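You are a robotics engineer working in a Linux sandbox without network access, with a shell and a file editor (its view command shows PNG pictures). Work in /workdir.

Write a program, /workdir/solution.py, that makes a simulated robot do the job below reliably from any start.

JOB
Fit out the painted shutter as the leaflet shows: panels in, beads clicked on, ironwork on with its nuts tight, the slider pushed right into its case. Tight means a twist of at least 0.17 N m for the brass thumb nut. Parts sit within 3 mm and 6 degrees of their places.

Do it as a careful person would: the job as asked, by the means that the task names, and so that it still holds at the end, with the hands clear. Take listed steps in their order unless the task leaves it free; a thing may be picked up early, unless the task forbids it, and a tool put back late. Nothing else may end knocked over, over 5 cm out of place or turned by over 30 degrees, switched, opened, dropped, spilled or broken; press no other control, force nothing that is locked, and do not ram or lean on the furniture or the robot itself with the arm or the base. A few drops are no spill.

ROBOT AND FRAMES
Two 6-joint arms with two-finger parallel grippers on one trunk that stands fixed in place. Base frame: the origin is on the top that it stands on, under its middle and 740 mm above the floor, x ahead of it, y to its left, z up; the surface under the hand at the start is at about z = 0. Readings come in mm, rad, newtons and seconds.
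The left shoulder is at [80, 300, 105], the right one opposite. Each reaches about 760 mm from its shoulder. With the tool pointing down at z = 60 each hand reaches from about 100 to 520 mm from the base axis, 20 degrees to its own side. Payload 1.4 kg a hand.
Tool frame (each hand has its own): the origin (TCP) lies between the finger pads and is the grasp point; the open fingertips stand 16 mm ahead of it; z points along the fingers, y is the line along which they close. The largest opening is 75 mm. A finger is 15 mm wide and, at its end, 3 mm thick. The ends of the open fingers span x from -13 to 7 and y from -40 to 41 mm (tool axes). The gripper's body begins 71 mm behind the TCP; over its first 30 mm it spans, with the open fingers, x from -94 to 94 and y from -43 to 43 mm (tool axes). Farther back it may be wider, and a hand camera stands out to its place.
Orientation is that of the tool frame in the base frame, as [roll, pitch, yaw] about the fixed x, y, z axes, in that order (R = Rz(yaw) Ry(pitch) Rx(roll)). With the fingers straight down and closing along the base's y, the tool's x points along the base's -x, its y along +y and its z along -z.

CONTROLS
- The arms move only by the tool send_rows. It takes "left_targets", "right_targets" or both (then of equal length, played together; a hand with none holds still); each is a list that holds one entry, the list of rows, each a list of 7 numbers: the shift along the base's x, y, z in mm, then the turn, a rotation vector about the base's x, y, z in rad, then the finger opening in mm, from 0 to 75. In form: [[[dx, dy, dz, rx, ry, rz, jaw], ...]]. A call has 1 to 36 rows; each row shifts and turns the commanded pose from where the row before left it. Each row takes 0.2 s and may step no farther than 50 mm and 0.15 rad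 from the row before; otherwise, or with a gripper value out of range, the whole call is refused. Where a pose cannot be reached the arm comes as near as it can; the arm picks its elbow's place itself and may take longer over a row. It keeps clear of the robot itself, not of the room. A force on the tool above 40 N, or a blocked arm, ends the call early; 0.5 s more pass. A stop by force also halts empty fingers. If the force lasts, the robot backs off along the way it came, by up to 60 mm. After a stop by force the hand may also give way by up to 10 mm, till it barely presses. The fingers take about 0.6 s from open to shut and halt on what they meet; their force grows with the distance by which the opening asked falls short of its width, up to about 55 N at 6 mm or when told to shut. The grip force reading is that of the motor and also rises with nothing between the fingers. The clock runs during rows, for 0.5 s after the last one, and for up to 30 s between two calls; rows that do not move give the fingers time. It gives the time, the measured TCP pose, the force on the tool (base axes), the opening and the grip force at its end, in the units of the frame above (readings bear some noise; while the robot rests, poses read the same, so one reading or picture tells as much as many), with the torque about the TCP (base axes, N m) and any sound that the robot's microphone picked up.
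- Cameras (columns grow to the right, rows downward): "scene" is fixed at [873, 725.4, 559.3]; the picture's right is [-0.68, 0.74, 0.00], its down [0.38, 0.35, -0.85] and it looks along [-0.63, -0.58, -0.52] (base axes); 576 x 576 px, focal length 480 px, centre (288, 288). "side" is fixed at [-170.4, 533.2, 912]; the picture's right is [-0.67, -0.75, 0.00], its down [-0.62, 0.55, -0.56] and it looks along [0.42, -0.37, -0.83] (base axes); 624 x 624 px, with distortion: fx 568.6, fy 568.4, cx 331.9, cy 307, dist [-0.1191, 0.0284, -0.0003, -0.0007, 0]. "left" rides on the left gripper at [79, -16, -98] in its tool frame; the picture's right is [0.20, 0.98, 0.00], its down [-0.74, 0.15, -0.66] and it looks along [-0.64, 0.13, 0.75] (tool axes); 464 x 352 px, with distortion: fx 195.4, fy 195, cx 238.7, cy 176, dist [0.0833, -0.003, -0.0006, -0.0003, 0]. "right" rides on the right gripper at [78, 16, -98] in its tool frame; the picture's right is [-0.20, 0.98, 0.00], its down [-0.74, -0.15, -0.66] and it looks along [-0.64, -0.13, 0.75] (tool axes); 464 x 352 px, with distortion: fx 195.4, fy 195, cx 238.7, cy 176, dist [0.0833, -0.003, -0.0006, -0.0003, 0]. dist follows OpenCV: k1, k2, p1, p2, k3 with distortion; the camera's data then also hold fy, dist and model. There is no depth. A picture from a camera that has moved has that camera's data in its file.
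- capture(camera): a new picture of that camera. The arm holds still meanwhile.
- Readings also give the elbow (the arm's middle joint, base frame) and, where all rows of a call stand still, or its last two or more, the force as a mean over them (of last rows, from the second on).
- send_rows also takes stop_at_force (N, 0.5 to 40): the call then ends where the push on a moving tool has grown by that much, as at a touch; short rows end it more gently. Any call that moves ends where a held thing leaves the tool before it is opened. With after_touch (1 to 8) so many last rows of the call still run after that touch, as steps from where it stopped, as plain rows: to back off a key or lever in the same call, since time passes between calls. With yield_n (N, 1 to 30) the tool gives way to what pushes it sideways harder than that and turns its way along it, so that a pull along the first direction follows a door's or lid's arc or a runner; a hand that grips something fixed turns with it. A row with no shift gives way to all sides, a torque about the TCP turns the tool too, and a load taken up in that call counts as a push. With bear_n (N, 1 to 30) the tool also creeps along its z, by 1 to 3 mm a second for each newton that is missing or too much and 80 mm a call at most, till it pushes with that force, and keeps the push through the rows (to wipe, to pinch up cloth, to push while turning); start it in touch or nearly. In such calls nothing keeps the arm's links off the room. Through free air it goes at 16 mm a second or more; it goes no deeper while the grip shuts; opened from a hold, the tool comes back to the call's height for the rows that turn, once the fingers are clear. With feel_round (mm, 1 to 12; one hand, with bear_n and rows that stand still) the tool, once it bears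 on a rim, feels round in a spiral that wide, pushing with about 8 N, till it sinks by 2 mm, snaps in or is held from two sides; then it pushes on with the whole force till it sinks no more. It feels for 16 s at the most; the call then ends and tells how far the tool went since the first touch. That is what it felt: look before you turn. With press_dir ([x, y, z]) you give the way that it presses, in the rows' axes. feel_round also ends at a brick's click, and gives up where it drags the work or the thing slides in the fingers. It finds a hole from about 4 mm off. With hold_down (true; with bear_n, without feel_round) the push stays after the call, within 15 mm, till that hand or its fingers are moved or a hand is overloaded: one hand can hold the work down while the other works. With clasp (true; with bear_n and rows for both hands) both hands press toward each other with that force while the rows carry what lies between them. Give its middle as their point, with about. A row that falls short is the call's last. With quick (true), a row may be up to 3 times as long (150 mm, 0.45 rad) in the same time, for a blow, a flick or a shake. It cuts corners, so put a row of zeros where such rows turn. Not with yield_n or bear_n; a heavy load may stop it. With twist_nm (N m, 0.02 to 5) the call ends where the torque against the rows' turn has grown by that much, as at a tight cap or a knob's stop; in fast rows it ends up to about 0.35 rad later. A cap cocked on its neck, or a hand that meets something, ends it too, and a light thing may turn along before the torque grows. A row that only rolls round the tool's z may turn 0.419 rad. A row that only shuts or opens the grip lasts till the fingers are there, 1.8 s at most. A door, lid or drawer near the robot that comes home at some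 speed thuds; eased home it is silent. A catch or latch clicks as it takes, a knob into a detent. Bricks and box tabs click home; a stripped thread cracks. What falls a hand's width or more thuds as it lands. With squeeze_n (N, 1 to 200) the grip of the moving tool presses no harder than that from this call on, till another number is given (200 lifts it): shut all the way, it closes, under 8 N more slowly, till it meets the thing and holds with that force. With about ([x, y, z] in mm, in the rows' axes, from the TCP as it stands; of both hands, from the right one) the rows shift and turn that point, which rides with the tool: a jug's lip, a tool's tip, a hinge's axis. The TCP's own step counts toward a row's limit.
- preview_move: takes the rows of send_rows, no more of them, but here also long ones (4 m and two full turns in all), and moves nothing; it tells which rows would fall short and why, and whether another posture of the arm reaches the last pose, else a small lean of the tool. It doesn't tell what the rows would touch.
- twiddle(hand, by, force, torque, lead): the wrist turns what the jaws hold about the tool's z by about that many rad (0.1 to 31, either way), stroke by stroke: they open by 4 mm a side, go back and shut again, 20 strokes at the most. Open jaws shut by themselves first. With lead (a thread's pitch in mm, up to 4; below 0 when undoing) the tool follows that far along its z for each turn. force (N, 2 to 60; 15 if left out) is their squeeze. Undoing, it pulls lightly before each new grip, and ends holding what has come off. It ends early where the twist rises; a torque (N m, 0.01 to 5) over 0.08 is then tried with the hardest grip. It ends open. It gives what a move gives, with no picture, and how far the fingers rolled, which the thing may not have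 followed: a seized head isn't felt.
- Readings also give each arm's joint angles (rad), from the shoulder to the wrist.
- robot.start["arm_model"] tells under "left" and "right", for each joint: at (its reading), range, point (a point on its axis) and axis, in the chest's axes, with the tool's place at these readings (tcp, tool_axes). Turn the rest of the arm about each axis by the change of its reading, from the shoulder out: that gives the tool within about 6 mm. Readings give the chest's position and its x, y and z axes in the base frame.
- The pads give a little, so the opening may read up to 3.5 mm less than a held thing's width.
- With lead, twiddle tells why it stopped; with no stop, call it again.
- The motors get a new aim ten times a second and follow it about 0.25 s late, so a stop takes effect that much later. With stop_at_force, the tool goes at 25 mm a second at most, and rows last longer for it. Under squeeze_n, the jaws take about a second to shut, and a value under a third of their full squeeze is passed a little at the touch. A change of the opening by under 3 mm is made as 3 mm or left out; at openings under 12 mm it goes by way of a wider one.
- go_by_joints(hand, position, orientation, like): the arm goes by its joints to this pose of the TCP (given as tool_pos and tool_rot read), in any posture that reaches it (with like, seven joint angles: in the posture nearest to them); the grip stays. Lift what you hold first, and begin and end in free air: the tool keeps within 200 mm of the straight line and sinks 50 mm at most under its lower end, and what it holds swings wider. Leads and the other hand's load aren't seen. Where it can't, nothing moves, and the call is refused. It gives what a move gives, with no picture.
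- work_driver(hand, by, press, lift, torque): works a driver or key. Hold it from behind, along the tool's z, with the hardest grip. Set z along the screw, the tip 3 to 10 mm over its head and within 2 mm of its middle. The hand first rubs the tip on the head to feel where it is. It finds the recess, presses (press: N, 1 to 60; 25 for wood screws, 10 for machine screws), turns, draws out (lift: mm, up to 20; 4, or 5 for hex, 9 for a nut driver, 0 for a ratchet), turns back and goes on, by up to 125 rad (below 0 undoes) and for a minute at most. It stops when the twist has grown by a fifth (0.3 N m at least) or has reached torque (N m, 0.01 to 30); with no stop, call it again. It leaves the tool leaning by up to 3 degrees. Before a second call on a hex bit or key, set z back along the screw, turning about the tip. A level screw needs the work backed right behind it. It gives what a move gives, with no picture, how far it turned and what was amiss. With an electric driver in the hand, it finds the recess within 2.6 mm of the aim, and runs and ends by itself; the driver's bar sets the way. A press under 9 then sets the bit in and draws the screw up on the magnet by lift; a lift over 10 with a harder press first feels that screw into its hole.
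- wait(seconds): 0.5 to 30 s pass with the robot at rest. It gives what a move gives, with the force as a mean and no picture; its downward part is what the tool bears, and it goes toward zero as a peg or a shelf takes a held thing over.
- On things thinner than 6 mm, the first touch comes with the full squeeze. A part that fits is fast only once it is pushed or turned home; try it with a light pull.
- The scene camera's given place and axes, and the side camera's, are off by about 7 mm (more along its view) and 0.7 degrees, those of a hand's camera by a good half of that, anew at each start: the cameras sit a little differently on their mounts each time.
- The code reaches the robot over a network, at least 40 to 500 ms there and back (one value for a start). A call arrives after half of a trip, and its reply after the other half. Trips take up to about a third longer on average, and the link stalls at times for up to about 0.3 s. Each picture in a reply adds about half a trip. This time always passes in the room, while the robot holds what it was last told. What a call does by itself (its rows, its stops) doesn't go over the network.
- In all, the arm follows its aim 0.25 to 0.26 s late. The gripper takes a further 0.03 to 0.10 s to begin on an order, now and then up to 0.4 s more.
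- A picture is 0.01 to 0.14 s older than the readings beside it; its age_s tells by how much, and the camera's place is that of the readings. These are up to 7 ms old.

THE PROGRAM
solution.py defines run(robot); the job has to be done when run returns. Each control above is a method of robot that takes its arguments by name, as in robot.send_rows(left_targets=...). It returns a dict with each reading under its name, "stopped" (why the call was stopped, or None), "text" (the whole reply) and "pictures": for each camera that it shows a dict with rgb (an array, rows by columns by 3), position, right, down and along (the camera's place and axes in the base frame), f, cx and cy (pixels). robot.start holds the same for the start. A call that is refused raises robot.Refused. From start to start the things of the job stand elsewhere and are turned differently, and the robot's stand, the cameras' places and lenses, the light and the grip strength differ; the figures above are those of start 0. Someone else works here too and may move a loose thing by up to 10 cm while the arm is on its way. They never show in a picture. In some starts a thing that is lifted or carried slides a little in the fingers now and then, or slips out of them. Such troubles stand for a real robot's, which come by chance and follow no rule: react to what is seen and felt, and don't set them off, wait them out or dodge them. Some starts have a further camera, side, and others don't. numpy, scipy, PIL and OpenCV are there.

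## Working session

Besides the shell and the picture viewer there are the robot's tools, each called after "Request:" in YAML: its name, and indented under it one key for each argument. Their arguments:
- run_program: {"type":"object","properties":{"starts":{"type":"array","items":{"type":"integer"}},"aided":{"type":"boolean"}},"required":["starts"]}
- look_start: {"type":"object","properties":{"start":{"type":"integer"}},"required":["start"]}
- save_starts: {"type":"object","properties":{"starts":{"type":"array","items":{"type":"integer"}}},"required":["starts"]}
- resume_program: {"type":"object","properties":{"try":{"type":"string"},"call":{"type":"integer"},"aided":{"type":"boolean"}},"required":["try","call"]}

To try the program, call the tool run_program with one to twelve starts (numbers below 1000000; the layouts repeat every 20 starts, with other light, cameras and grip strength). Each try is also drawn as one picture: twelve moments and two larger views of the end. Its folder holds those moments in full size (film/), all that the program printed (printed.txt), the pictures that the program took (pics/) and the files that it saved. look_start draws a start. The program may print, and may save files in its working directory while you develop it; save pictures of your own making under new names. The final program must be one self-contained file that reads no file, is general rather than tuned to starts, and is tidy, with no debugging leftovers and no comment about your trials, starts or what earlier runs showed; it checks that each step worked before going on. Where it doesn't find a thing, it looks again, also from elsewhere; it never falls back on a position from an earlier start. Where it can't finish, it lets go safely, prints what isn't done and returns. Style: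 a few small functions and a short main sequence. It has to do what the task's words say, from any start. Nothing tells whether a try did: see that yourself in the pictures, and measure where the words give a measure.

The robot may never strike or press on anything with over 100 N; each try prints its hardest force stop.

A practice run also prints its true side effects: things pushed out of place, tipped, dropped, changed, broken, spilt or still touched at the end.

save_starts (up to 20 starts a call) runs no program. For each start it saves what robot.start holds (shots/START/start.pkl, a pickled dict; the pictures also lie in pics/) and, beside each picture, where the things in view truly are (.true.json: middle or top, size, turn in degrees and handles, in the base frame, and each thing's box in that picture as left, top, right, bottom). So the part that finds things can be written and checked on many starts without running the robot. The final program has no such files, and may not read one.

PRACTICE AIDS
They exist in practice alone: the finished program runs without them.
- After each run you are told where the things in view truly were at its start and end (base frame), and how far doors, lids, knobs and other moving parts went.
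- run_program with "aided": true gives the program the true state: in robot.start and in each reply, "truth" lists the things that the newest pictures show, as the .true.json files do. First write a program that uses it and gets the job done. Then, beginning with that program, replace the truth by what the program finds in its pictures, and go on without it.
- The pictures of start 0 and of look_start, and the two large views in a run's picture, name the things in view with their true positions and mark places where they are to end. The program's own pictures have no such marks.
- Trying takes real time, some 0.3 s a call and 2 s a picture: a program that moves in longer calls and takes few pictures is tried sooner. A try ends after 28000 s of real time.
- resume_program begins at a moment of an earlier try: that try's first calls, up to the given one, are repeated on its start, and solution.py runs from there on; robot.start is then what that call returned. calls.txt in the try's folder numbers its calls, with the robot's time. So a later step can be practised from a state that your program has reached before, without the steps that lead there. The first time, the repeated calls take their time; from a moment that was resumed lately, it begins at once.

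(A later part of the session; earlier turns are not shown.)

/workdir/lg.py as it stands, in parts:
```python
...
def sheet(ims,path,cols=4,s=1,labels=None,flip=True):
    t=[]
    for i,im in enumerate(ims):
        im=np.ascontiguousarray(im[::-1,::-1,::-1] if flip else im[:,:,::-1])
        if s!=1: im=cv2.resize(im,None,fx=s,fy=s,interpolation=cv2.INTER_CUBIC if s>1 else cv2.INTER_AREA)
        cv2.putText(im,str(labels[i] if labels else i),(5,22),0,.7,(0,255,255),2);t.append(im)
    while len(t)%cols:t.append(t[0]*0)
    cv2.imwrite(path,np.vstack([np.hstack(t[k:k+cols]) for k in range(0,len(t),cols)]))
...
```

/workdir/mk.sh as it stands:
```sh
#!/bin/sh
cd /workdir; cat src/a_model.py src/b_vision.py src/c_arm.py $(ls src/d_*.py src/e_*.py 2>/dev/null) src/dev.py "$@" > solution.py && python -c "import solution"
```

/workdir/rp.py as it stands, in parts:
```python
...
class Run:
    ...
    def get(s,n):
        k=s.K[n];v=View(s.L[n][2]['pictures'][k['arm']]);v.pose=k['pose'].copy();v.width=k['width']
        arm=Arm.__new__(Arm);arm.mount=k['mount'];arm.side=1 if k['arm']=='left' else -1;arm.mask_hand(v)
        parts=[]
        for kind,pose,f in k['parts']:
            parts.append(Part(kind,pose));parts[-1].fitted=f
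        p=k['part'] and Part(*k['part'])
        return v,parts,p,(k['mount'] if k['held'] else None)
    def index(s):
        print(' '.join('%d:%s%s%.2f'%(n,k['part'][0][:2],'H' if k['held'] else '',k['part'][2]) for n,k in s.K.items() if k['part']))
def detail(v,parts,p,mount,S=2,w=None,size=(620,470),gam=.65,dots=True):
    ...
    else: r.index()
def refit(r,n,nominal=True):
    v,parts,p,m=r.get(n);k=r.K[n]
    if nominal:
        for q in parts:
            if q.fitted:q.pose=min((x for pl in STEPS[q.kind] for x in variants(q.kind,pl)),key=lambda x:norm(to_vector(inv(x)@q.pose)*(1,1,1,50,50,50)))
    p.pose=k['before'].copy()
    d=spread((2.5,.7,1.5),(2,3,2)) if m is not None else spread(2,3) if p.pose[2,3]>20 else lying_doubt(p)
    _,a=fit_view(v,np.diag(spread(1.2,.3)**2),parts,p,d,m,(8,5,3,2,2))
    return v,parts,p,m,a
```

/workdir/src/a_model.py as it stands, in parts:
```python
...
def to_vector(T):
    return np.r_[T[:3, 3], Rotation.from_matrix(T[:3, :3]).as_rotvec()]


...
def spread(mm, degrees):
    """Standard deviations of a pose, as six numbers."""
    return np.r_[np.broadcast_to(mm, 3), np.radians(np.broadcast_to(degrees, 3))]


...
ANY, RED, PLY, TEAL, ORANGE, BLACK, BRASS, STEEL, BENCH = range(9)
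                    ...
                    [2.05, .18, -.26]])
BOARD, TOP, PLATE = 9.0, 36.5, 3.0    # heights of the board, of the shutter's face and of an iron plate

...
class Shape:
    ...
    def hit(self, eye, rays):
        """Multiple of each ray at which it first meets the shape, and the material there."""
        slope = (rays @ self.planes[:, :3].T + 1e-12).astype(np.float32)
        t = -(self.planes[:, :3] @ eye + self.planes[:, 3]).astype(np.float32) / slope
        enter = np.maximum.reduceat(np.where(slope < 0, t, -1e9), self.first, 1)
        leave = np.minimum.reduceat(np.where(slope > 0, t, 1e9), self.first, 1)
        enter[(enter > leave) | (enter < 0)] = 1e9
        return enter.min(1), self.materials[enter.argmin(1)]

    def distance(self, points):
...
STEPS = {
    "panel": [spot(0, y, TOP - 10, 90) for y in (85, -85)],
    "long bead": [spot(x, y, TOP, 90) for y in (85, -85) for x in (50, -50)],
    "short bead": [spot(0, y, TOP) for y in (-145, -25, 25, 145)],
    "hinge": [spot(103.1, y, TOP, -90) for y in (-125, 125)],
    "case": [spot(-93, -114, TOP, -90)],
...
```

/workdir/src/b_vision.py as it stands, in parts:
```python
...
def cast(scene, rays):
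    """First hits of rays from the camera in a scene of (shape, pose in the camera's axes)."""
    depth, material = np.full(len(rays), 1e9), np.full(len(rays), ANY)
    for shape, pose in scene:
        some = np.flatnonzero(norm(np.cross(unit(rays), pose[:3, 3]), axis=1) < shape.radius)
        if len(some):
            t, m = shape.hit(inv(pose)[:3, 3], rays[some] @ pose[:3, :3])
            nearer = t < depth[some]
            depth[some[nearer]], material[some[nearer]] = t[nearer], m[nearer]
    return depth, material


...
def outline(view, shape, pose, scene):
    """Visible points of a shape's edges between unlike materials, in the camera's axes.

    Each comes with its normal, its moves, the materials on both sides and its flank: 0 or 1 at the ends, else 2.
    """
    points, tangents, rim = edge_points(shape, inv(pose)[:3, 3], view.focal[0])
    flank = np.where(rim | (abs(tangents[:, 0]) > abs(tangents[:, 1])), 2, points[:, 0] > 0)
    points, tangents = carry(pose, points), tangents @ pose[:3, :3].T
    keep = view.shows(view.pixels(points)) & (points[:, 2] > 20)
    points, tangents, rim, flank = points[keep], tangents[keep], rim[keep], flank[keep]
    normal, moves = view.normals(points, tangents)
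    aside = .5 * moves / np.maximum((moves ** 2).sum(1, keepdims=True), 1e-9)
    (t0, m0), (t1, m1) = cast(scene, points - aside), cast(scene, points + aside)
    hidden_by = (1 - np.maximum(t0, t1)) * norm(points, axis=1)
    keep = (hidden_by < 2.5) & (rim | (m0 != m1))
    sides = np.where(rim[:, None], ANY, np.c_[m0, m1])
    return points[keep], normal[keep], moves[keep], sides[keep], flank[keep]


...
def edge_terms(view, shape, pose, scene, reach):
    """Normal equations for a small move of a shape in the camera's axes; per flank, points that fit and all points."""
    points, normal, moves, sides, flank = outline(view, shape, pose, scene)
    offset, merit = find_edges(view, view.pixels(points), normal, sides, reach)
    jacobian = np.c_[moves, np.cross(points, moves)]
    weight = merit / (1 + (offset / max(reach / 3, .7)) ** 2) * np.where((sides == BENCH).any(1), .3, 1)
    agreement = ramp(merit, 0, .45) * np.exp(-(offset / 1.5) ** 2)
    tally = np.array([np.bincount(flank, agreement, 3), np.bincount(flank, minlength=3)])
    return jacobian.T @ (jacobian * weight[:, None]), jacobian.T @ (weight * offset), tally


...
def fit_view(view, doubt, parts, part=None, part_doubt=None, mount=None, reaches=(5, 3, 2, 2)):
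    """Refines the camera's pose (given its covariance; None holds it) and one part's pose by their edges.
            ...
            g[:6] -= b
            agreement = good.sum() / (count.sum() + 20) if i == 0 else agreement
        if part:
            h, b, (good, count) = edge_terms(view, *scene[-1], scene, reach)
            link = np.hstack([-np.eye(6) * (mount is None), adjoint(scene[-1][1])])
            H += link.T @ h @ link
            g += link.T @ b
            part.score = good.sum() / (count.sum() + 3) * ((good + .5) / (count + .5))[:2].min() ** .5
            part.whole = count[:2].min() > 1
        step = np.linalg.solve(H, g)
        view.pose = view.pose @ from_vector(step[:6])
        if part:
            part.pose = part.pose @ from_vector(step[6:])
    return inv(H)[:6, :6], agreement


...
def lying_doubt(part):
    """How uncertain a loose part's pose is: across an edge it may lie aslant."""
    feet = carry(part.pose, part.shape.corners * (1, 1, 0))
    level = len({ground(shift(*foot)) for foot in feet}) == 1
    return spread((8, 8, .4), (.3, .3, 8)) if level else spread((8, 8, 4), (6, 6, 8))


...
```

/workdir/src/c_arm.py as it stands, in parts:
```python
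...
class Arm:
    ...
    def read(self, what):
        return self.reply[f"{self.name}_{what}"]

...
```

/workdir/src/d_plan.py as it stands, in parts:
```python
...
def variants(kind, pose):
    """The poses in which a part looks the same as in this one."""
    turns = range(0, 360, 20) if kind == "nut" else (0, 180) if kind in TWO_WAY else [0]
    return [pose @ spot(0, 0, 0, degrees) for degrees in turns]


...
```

View /workdir/v/a.png

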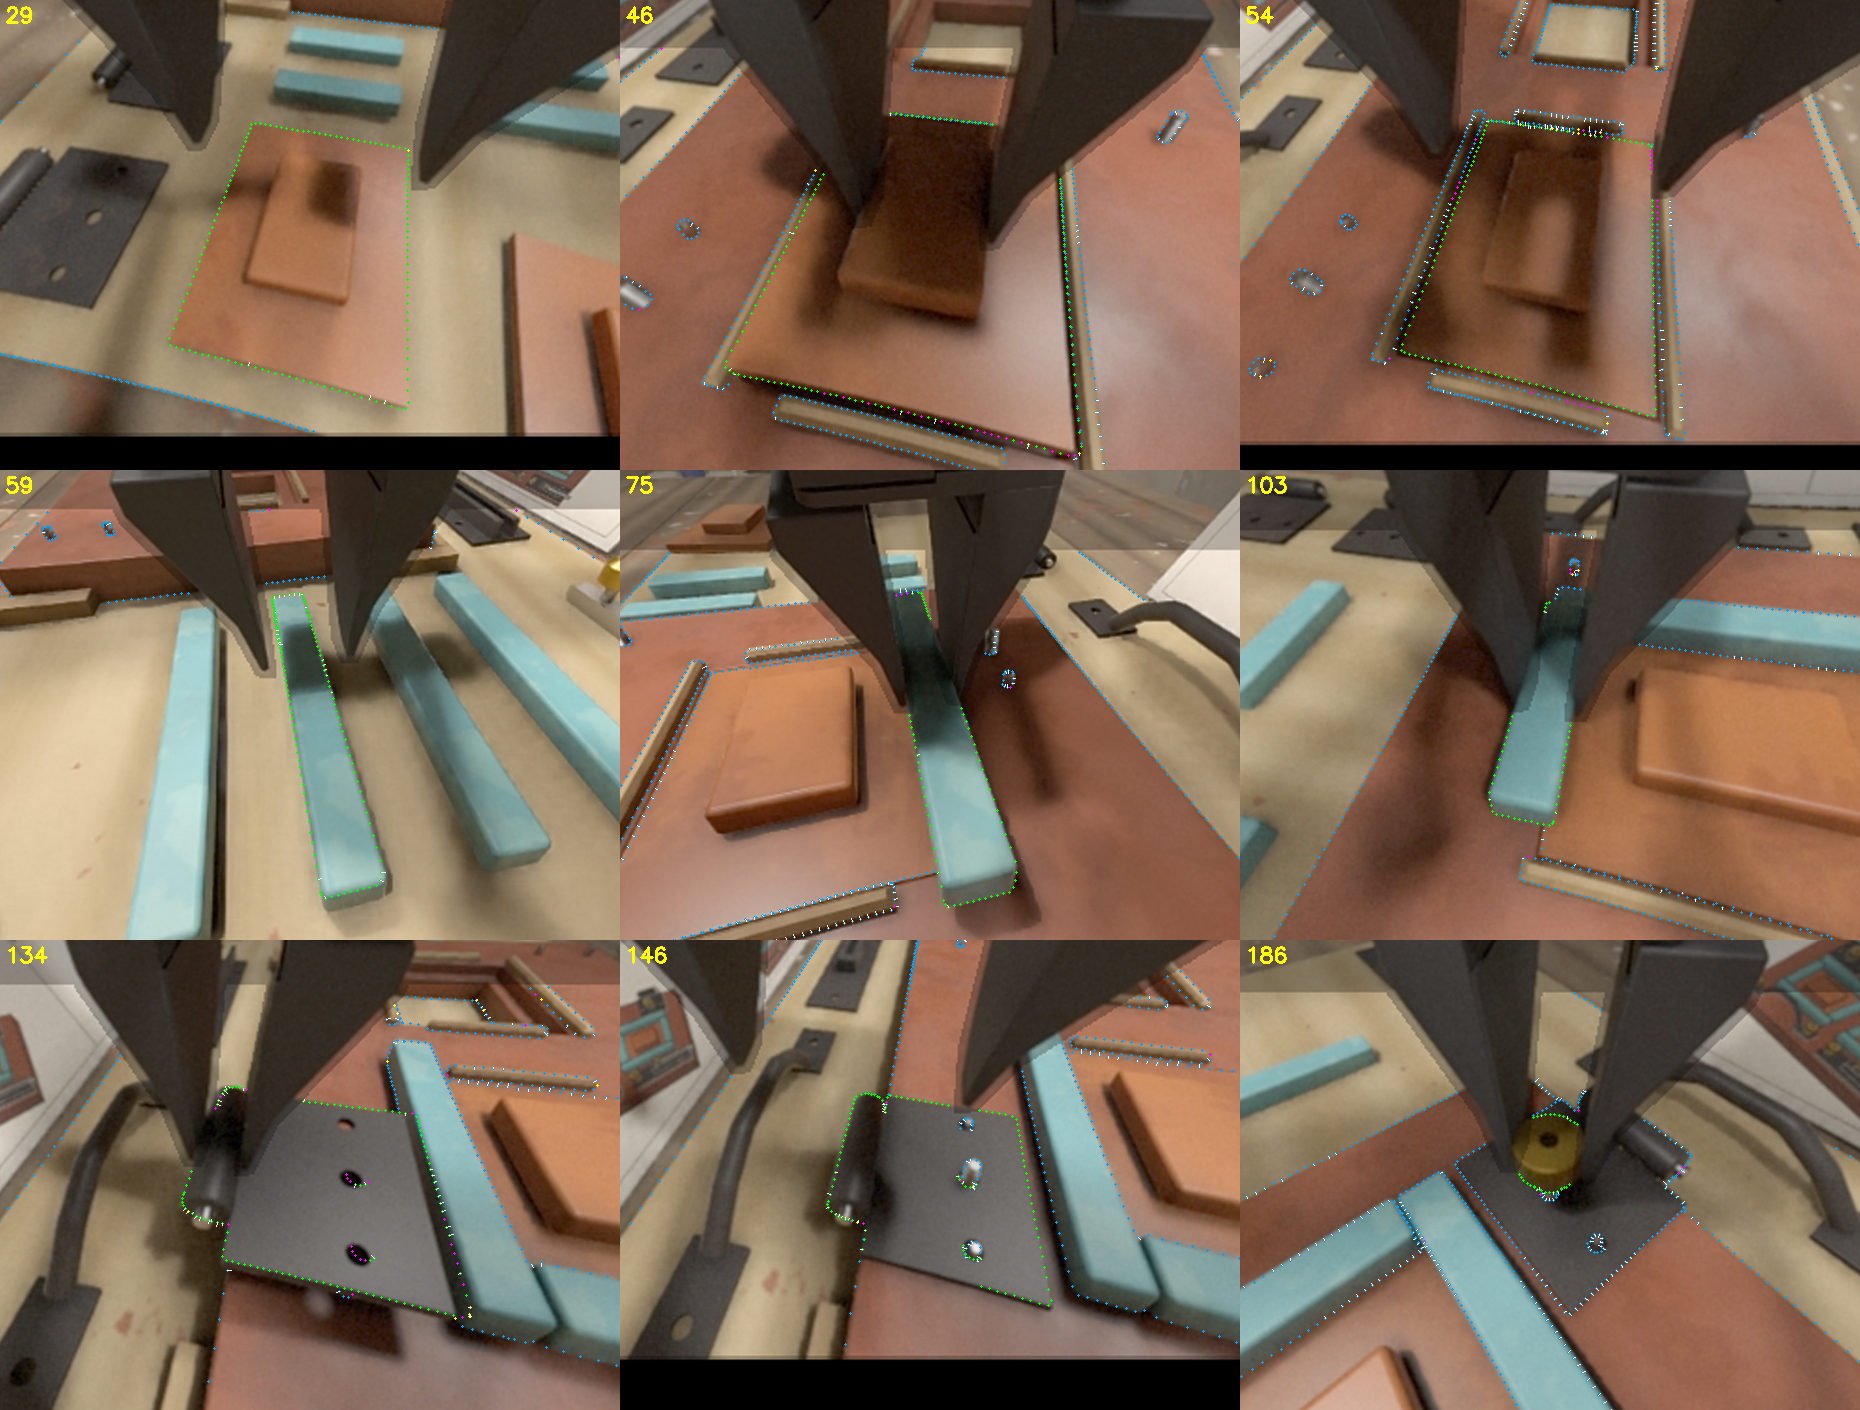

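```bash
cd /workdir && python - <<'E'
s=open('src/a_model.py').read()
s=s.replace('''"""Multiple of each ray at which it first meets the shape, and the material there."""''','''"""Multiple of each ray at which it first meets the shape, and the material and the normal there."""''')
s=s.replace('''        return enter.min(1), self.materials[enter.argmin(1)]
''','''        depth = enter.min(1)
        return depth, self.materials[enter.argmin(1)], self.planes[abs(t - depth[:, None]).argmin(1), :3]
''')
s=s.replace("BOARD, TOP, PLATE = 9.0, 36.5, 3.0","BOARD, TOP, PLATE = 9.0, 36.7, 3.0")
open('src/a_model.py','w').write(s)
s=open('src/b_vision.py').read()
s=s.replace('''    depth, material = np.full(len(rays), 1e9), np.full(len(rays), ANY)
''','''    depth, material, normal = np.full(len(rays), 1e9), np.full(len(rays), ANY), np.zeros_like(rays)
''')
s=s.replace('''            t, m = shape.hit(inv(pose)[:3, 3], rays[some] @ pose[:3, :3])
            nearer = t < depth[some]
            depth[some[nearer]], material[some[nearer]] = t[nearer], m[nearer]
    return depth, material
''','''            t, m, n = shape.hit(inv(pose)[:3, 3], rays[some] @ pose[:3, :3])
            nearer = t < depth[some]
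            some = some[nearer]
            depth[some], material[some], normal[some] = t[nearer], m[nearer], n[nearer] @ pose[:3, :3].T
    return depth, material, normal
''')
s=s.replace("(t0, m0), (t1, m1) = cast","(t0, m0, n0), (t1, m1, n1) = cast")
s=s.replace("keep = (hidden_by < 2.5) & (rim | (m0 != m1))","keep = (hidden_by < 2.5) & (rim | (m0 != m1) | ((n0 * n1).sum(1) < .6) | (abs(t0 - t1) > .04))")
s=s.replace("Visible points of a shape's edges between unlike materials, in","Visible points of a shape's edges, in")
s=s.replace("    tally = np.array([np.bincount(flank, agreement, 5), np.bincount(flank, minlength=5)])","XX")
s=s.replace("    tally = np.array([np.bincount(flank, agreement, 3), np.bincount(flank, minlength=3)])","    telling = np.where((sides[:, 0] != sides[:, 1]) | (sides[:, 0] == ANY), 1, .25)\n    tally = np.array([np.bincount(flank, agreement * telling, 3), np.bincount(flank, telling, 3)])")
s=s.replace("part.whole = count[:2].min() > 1","part.whole = count[:2].min() > 1.5")
open('src/b_vision.py','w').write(s)
s=open('rp.py').read()
s=s[:s.index('def refit')]+'''def refit(r,n,nominal=True,first=None,reaches=(5,3,2,2)):
    v,parts,p,m=r.get(n);k=r.K[n]
    if nominal:
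        for q in parts:
            if q.fitted:q.pose=min((x for pl in STEPS[q.kind] for x in variants(q.kind,pl)),key=lambda x:norm(to_vector(inv(x)@q.pose)*(1,1,1,50,50,50)))
    p.pose=(k['before'] if first is None else first).copy();v.pose=k['pose0'].copy()
    d=spread((1.5,.5,.6),(1.5,2,1.5)) if m is not None else spread(2,3) if p.pose[2,3]>20 else lying_doubt(p)
    _,a=fit_view(v,np.diag(spread(1.2,.3)**2),parts,p,d,m,reaches)
    return v,parts,p,m,a
'''
open('rp.py','w').write(s)
E
cat > t9.py <<'E'
from rp import *
r=Run(6,4);ims=[];ns=[29,46,54,59,75,103,134,146,186];first=None
for n in r.K:
    if r.K[n]['part'] is None:continue
    first=(r.K[n]['before'] if first is None else first) if r.K[n]['held'] else None
    v,parts,p,m,a=refit(r,n,first=first);b=r.K[n]['before'] if first is None else first
    print('%d%s:%.2f/%.2f'%(n,'H' if m is not None else '',p.score,a),to_vector(inv(b)@p.pose)*(1,1,1,57,57,57),end='\n' if n in(54,82,114,146,198,165) else ' ')
    if n in ns:ims.append(detail(v,parts,p,m,w=330))
lg.sheet(ims,'v/a.png',cols=3,labels=ns)
E
python t9.py | sed 's/  */ /g'
```

```text
29:0.82/0.84 [-0.1 0.6 0.2 -0.1 0. 0.1] 31:0.85/0.72 [-0.2 0.5 0.1 -0.1 -0. 0.2] 38H:0.60/0.82 [-0.3 0.6 0.3 0. 0.1 0.2] 40H:0.71/0.79 [-0.3 0.7 0.6 0.3 -0.2 0.1] 43H:0.71/0.70 [-0.3 0.7 0.6 0.3 -0.2 0.2] 46H:0.55/0.76 [-0.5 0.7 1.1 0.7 0.9 0.1] 49H:0.50/0.74 [ 0.2 1.2 0.8 1.1 0.9 -0. ] 54:0.59/0.76 [-0.1 0.3 1. -1.1 0.4 -0.3]
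57:0.82/0.77 [-0.2 0.1 -0.1 -0.1 -0. 0.1] 59:0.57/0.72 [ 0.7 0.2 -0.1 0. 0.2 -0.2] 66H:0.39/0.72 [-0.2 0.7 0.3 1. 0.5 -0.2] 69H:0.57/0.81 [-1.8 0.2 -0. -0.3 0.2 -0.1] 71H:0.48/0.80 [-1.5 0.5 0.1 0.2 -0.1 0.1] 75H:0.41/0.78 [-0.7 0.5 0.1 0.5 -1.2 0.3] 78H:0.61/0.76 [-1.7 0.2 0.1 -0.5 1.5 0.2] 82:0.77/0.81 [-0.5 0. 2.1 -0. 0.6 0.1]
85:0.85/0.78 [-0.9 0.6 0.1 0. -0. 1. ] 87:0.82/0.77 [-0.6 0.5 0.1 0.1 -0.1 0.1] 94H:0.76/0.78 [ 0.3 -0.5 -0. -0.2 -0.8 0. ] 96H:0.80/0.75 [ 0.1 -0.6 -0. -0.8 -0.1 0. ] 98H:0.74/0.76 [ 0. -0.8 -0. -1.1 0.1 -0.1] 103H:0.59/0.76 [ 0.1 -0.5 0.1 -0.6 -0.2 0.3] 110H:0.61/0.66 [ 0.5 -0.5 0.3 -0.5 -1.6 0.5] 114:0.74/0.83 [-0.3 1.1 1.4 2.7 -0.8 0.2]
116:0.75/0.70 [ 0.2 -1.3 -0.1 0. -0. 0.1] 118:0.70/0.55 [ 1.1 -0.2 -0.2 0.1 -0. 0.2] 124H:0.51/0.60 [ 0.8 -0.2 0.3 -0.1 -0.7 0.8] 126H:0.45/0.75 [ 0.6 -0. 0.3 -0.1 -0.8 0.8] 129H:0.40/0.71 [ 0.4 -0.3 0.6 -0.6 -0.7 0. ] 134H:0.39/0.69 [ 0.3 -0.2 0.3 0. -1.3 0.6] 141H:0.39/0.66 [-0.3 -0.9 1.3 -2.3 3.5 0.9] 146:0.61/0.78 [ 0.8 -0.2 -1.1 1. -2.4 1.1]
149:0.74/0.71 [-0.4 -0.1 0.1 0. -0. -0.5] 151:0.81/0.66 [ 0.5 0. -0. 0. -0. -0.1] 157H:0.83/0.71 [-0.3 0.3 -0.2 0.5 0.5 -0. ] 159H:0.83/0.71 [-0.4 0.5 -0.1 0.8 1. -0. ] 165:0.86/0.75 [-0.5 -0.1 -0. -1.1 0.8 0. ]
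168:0.81/0.76 [-0.5 -0.3 0.4 -1.4 2.3 -0. ] 170:0.75/0.72 [-0.3 -0.3 0.5 -2.1 0.8 0. ] 179H:0.82/0.76 [ 1.1 0.3 -0. 0.5 -1.3 0. ] 181H:0.80/0.70 [ 1. 0.4 -0.1 0.5 -1.1 0. ] 184H:0.69/0.71 [ 0.7 -0.2 -0.1 -0.5 -0.6 0. ] 186H:0.72/0.67 [ 0.8 -0.1 0. -0. -0.8 -0. ] 191H:0.74/0.65 [ 1.9 0.8 0.2 0.5 -1.4 -0. ] 198:0.71/0.76 [ 0.1 0.3 1.9 0.4 -3.1 -0.2]
```

View /workdir/v/a.png

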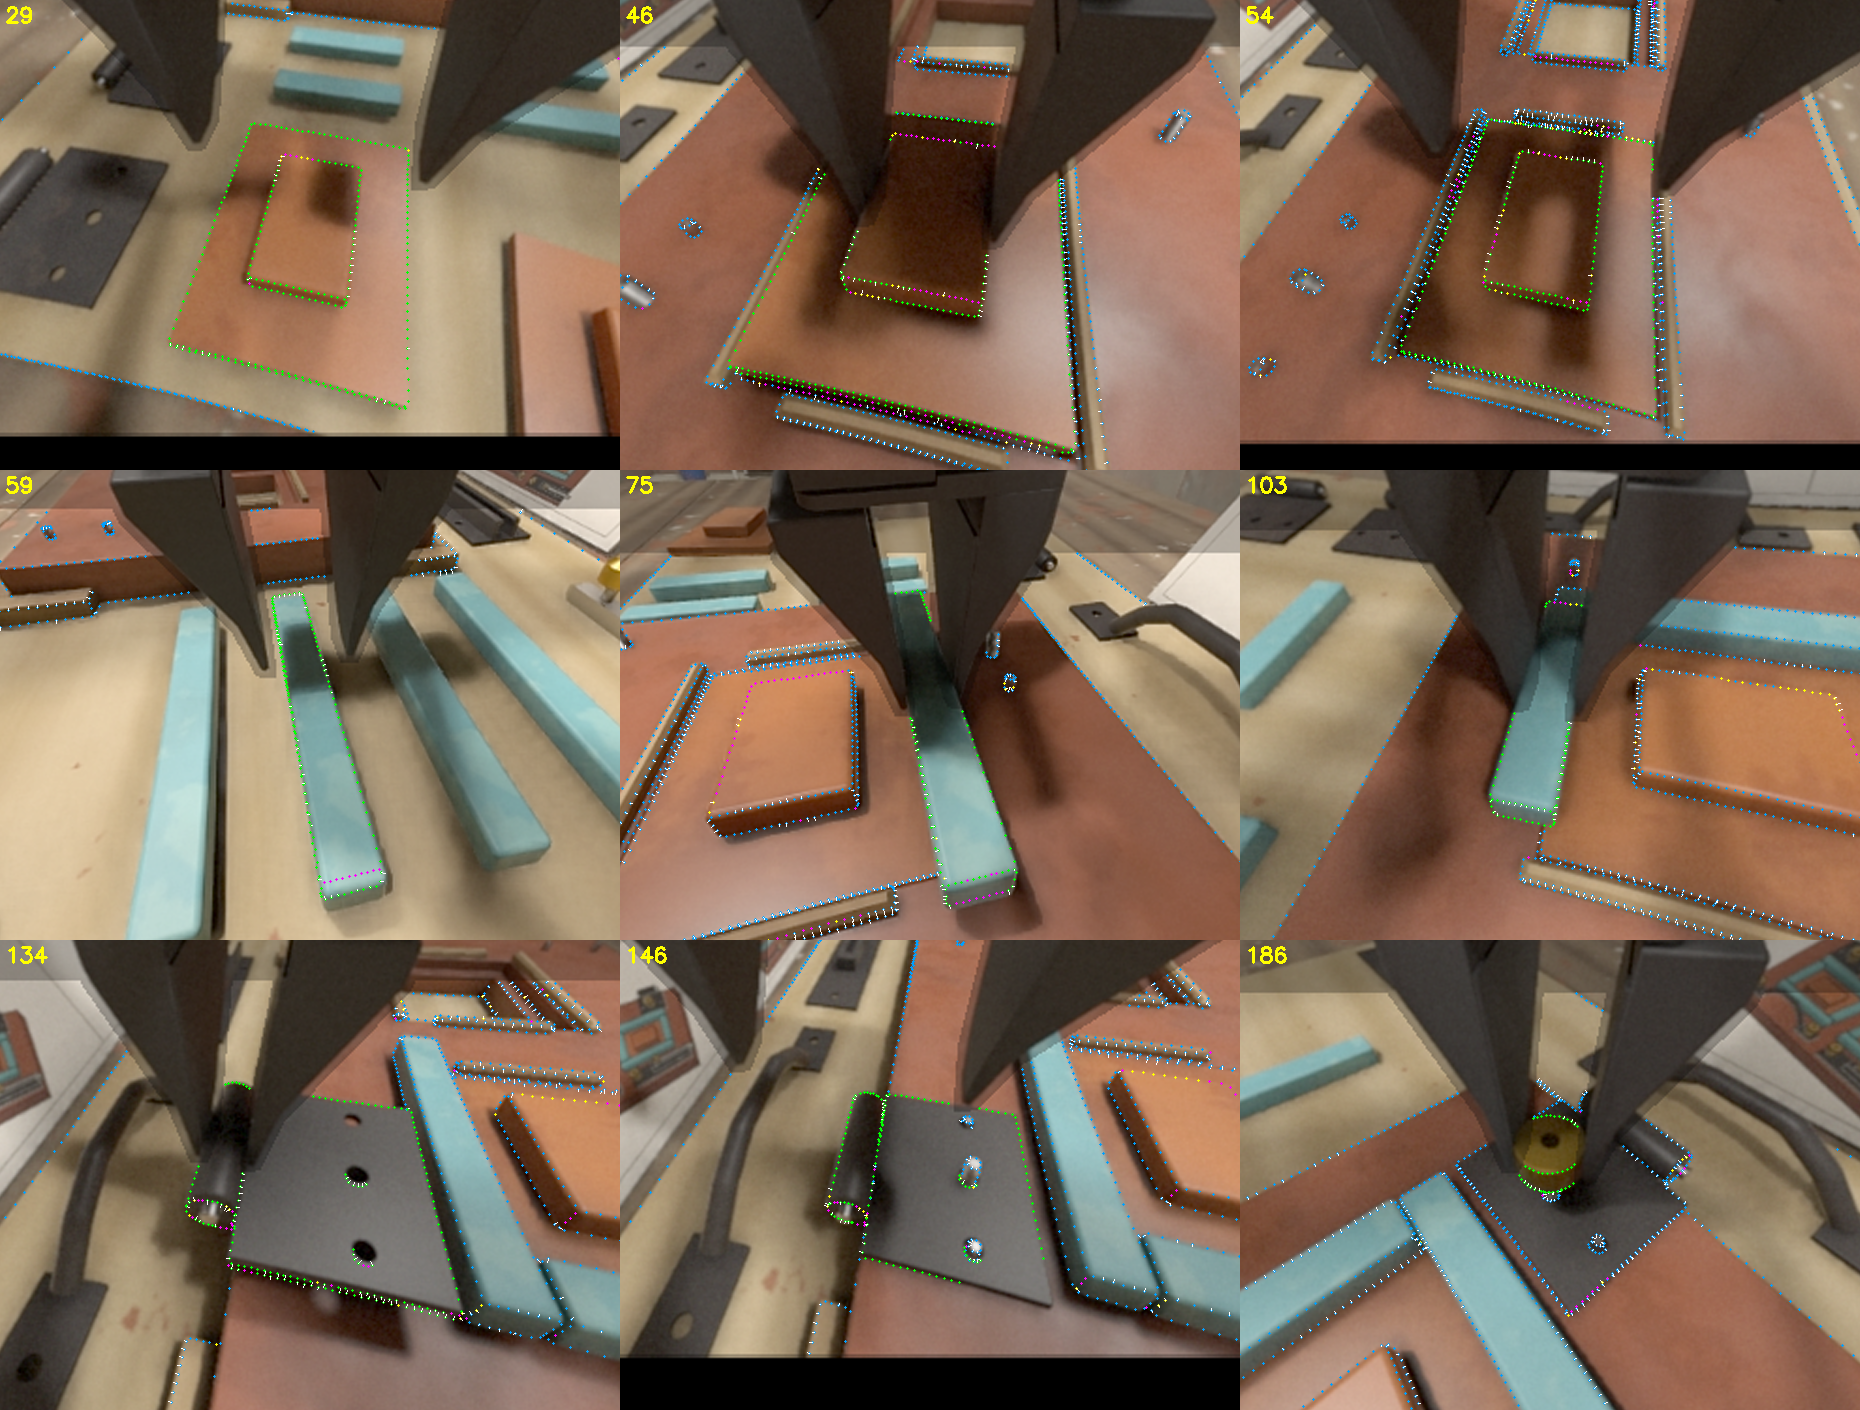

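```bash
cd /workdir && ls && wc -l src/*.py && cat mk.sh
```

```text
ba.pkl
ba.py
cal.py
col.py
exp
fing.pkl
fing.py
geo.py
kin0.py
lay.py
lg.py
mk.sh
off.py
ortho.py
pics
rp.py
runs
shots
solution.py
src
start0
t1.py
t2.py
t3.py
t4.py
t5.py
t6.py
t7.py
t8.py
t9.py
tmp
v
  193 src/a_model.py
  305 src/b_vision.py
  216 src/c_arm.py
  132 src/d_plan.py
   54 src/dev.py
  221 src/e_job.py
   92 src/vis0.py
 1213 total
#!/bin/sh
cd /workdir; cat src/a_model.py src/b_vision.py src/c_arm.py $(ls src/d_*.py src/e_*.py 2>/dev/null) src/dev.py "$@" > solution.py && python -c "import solution"
```

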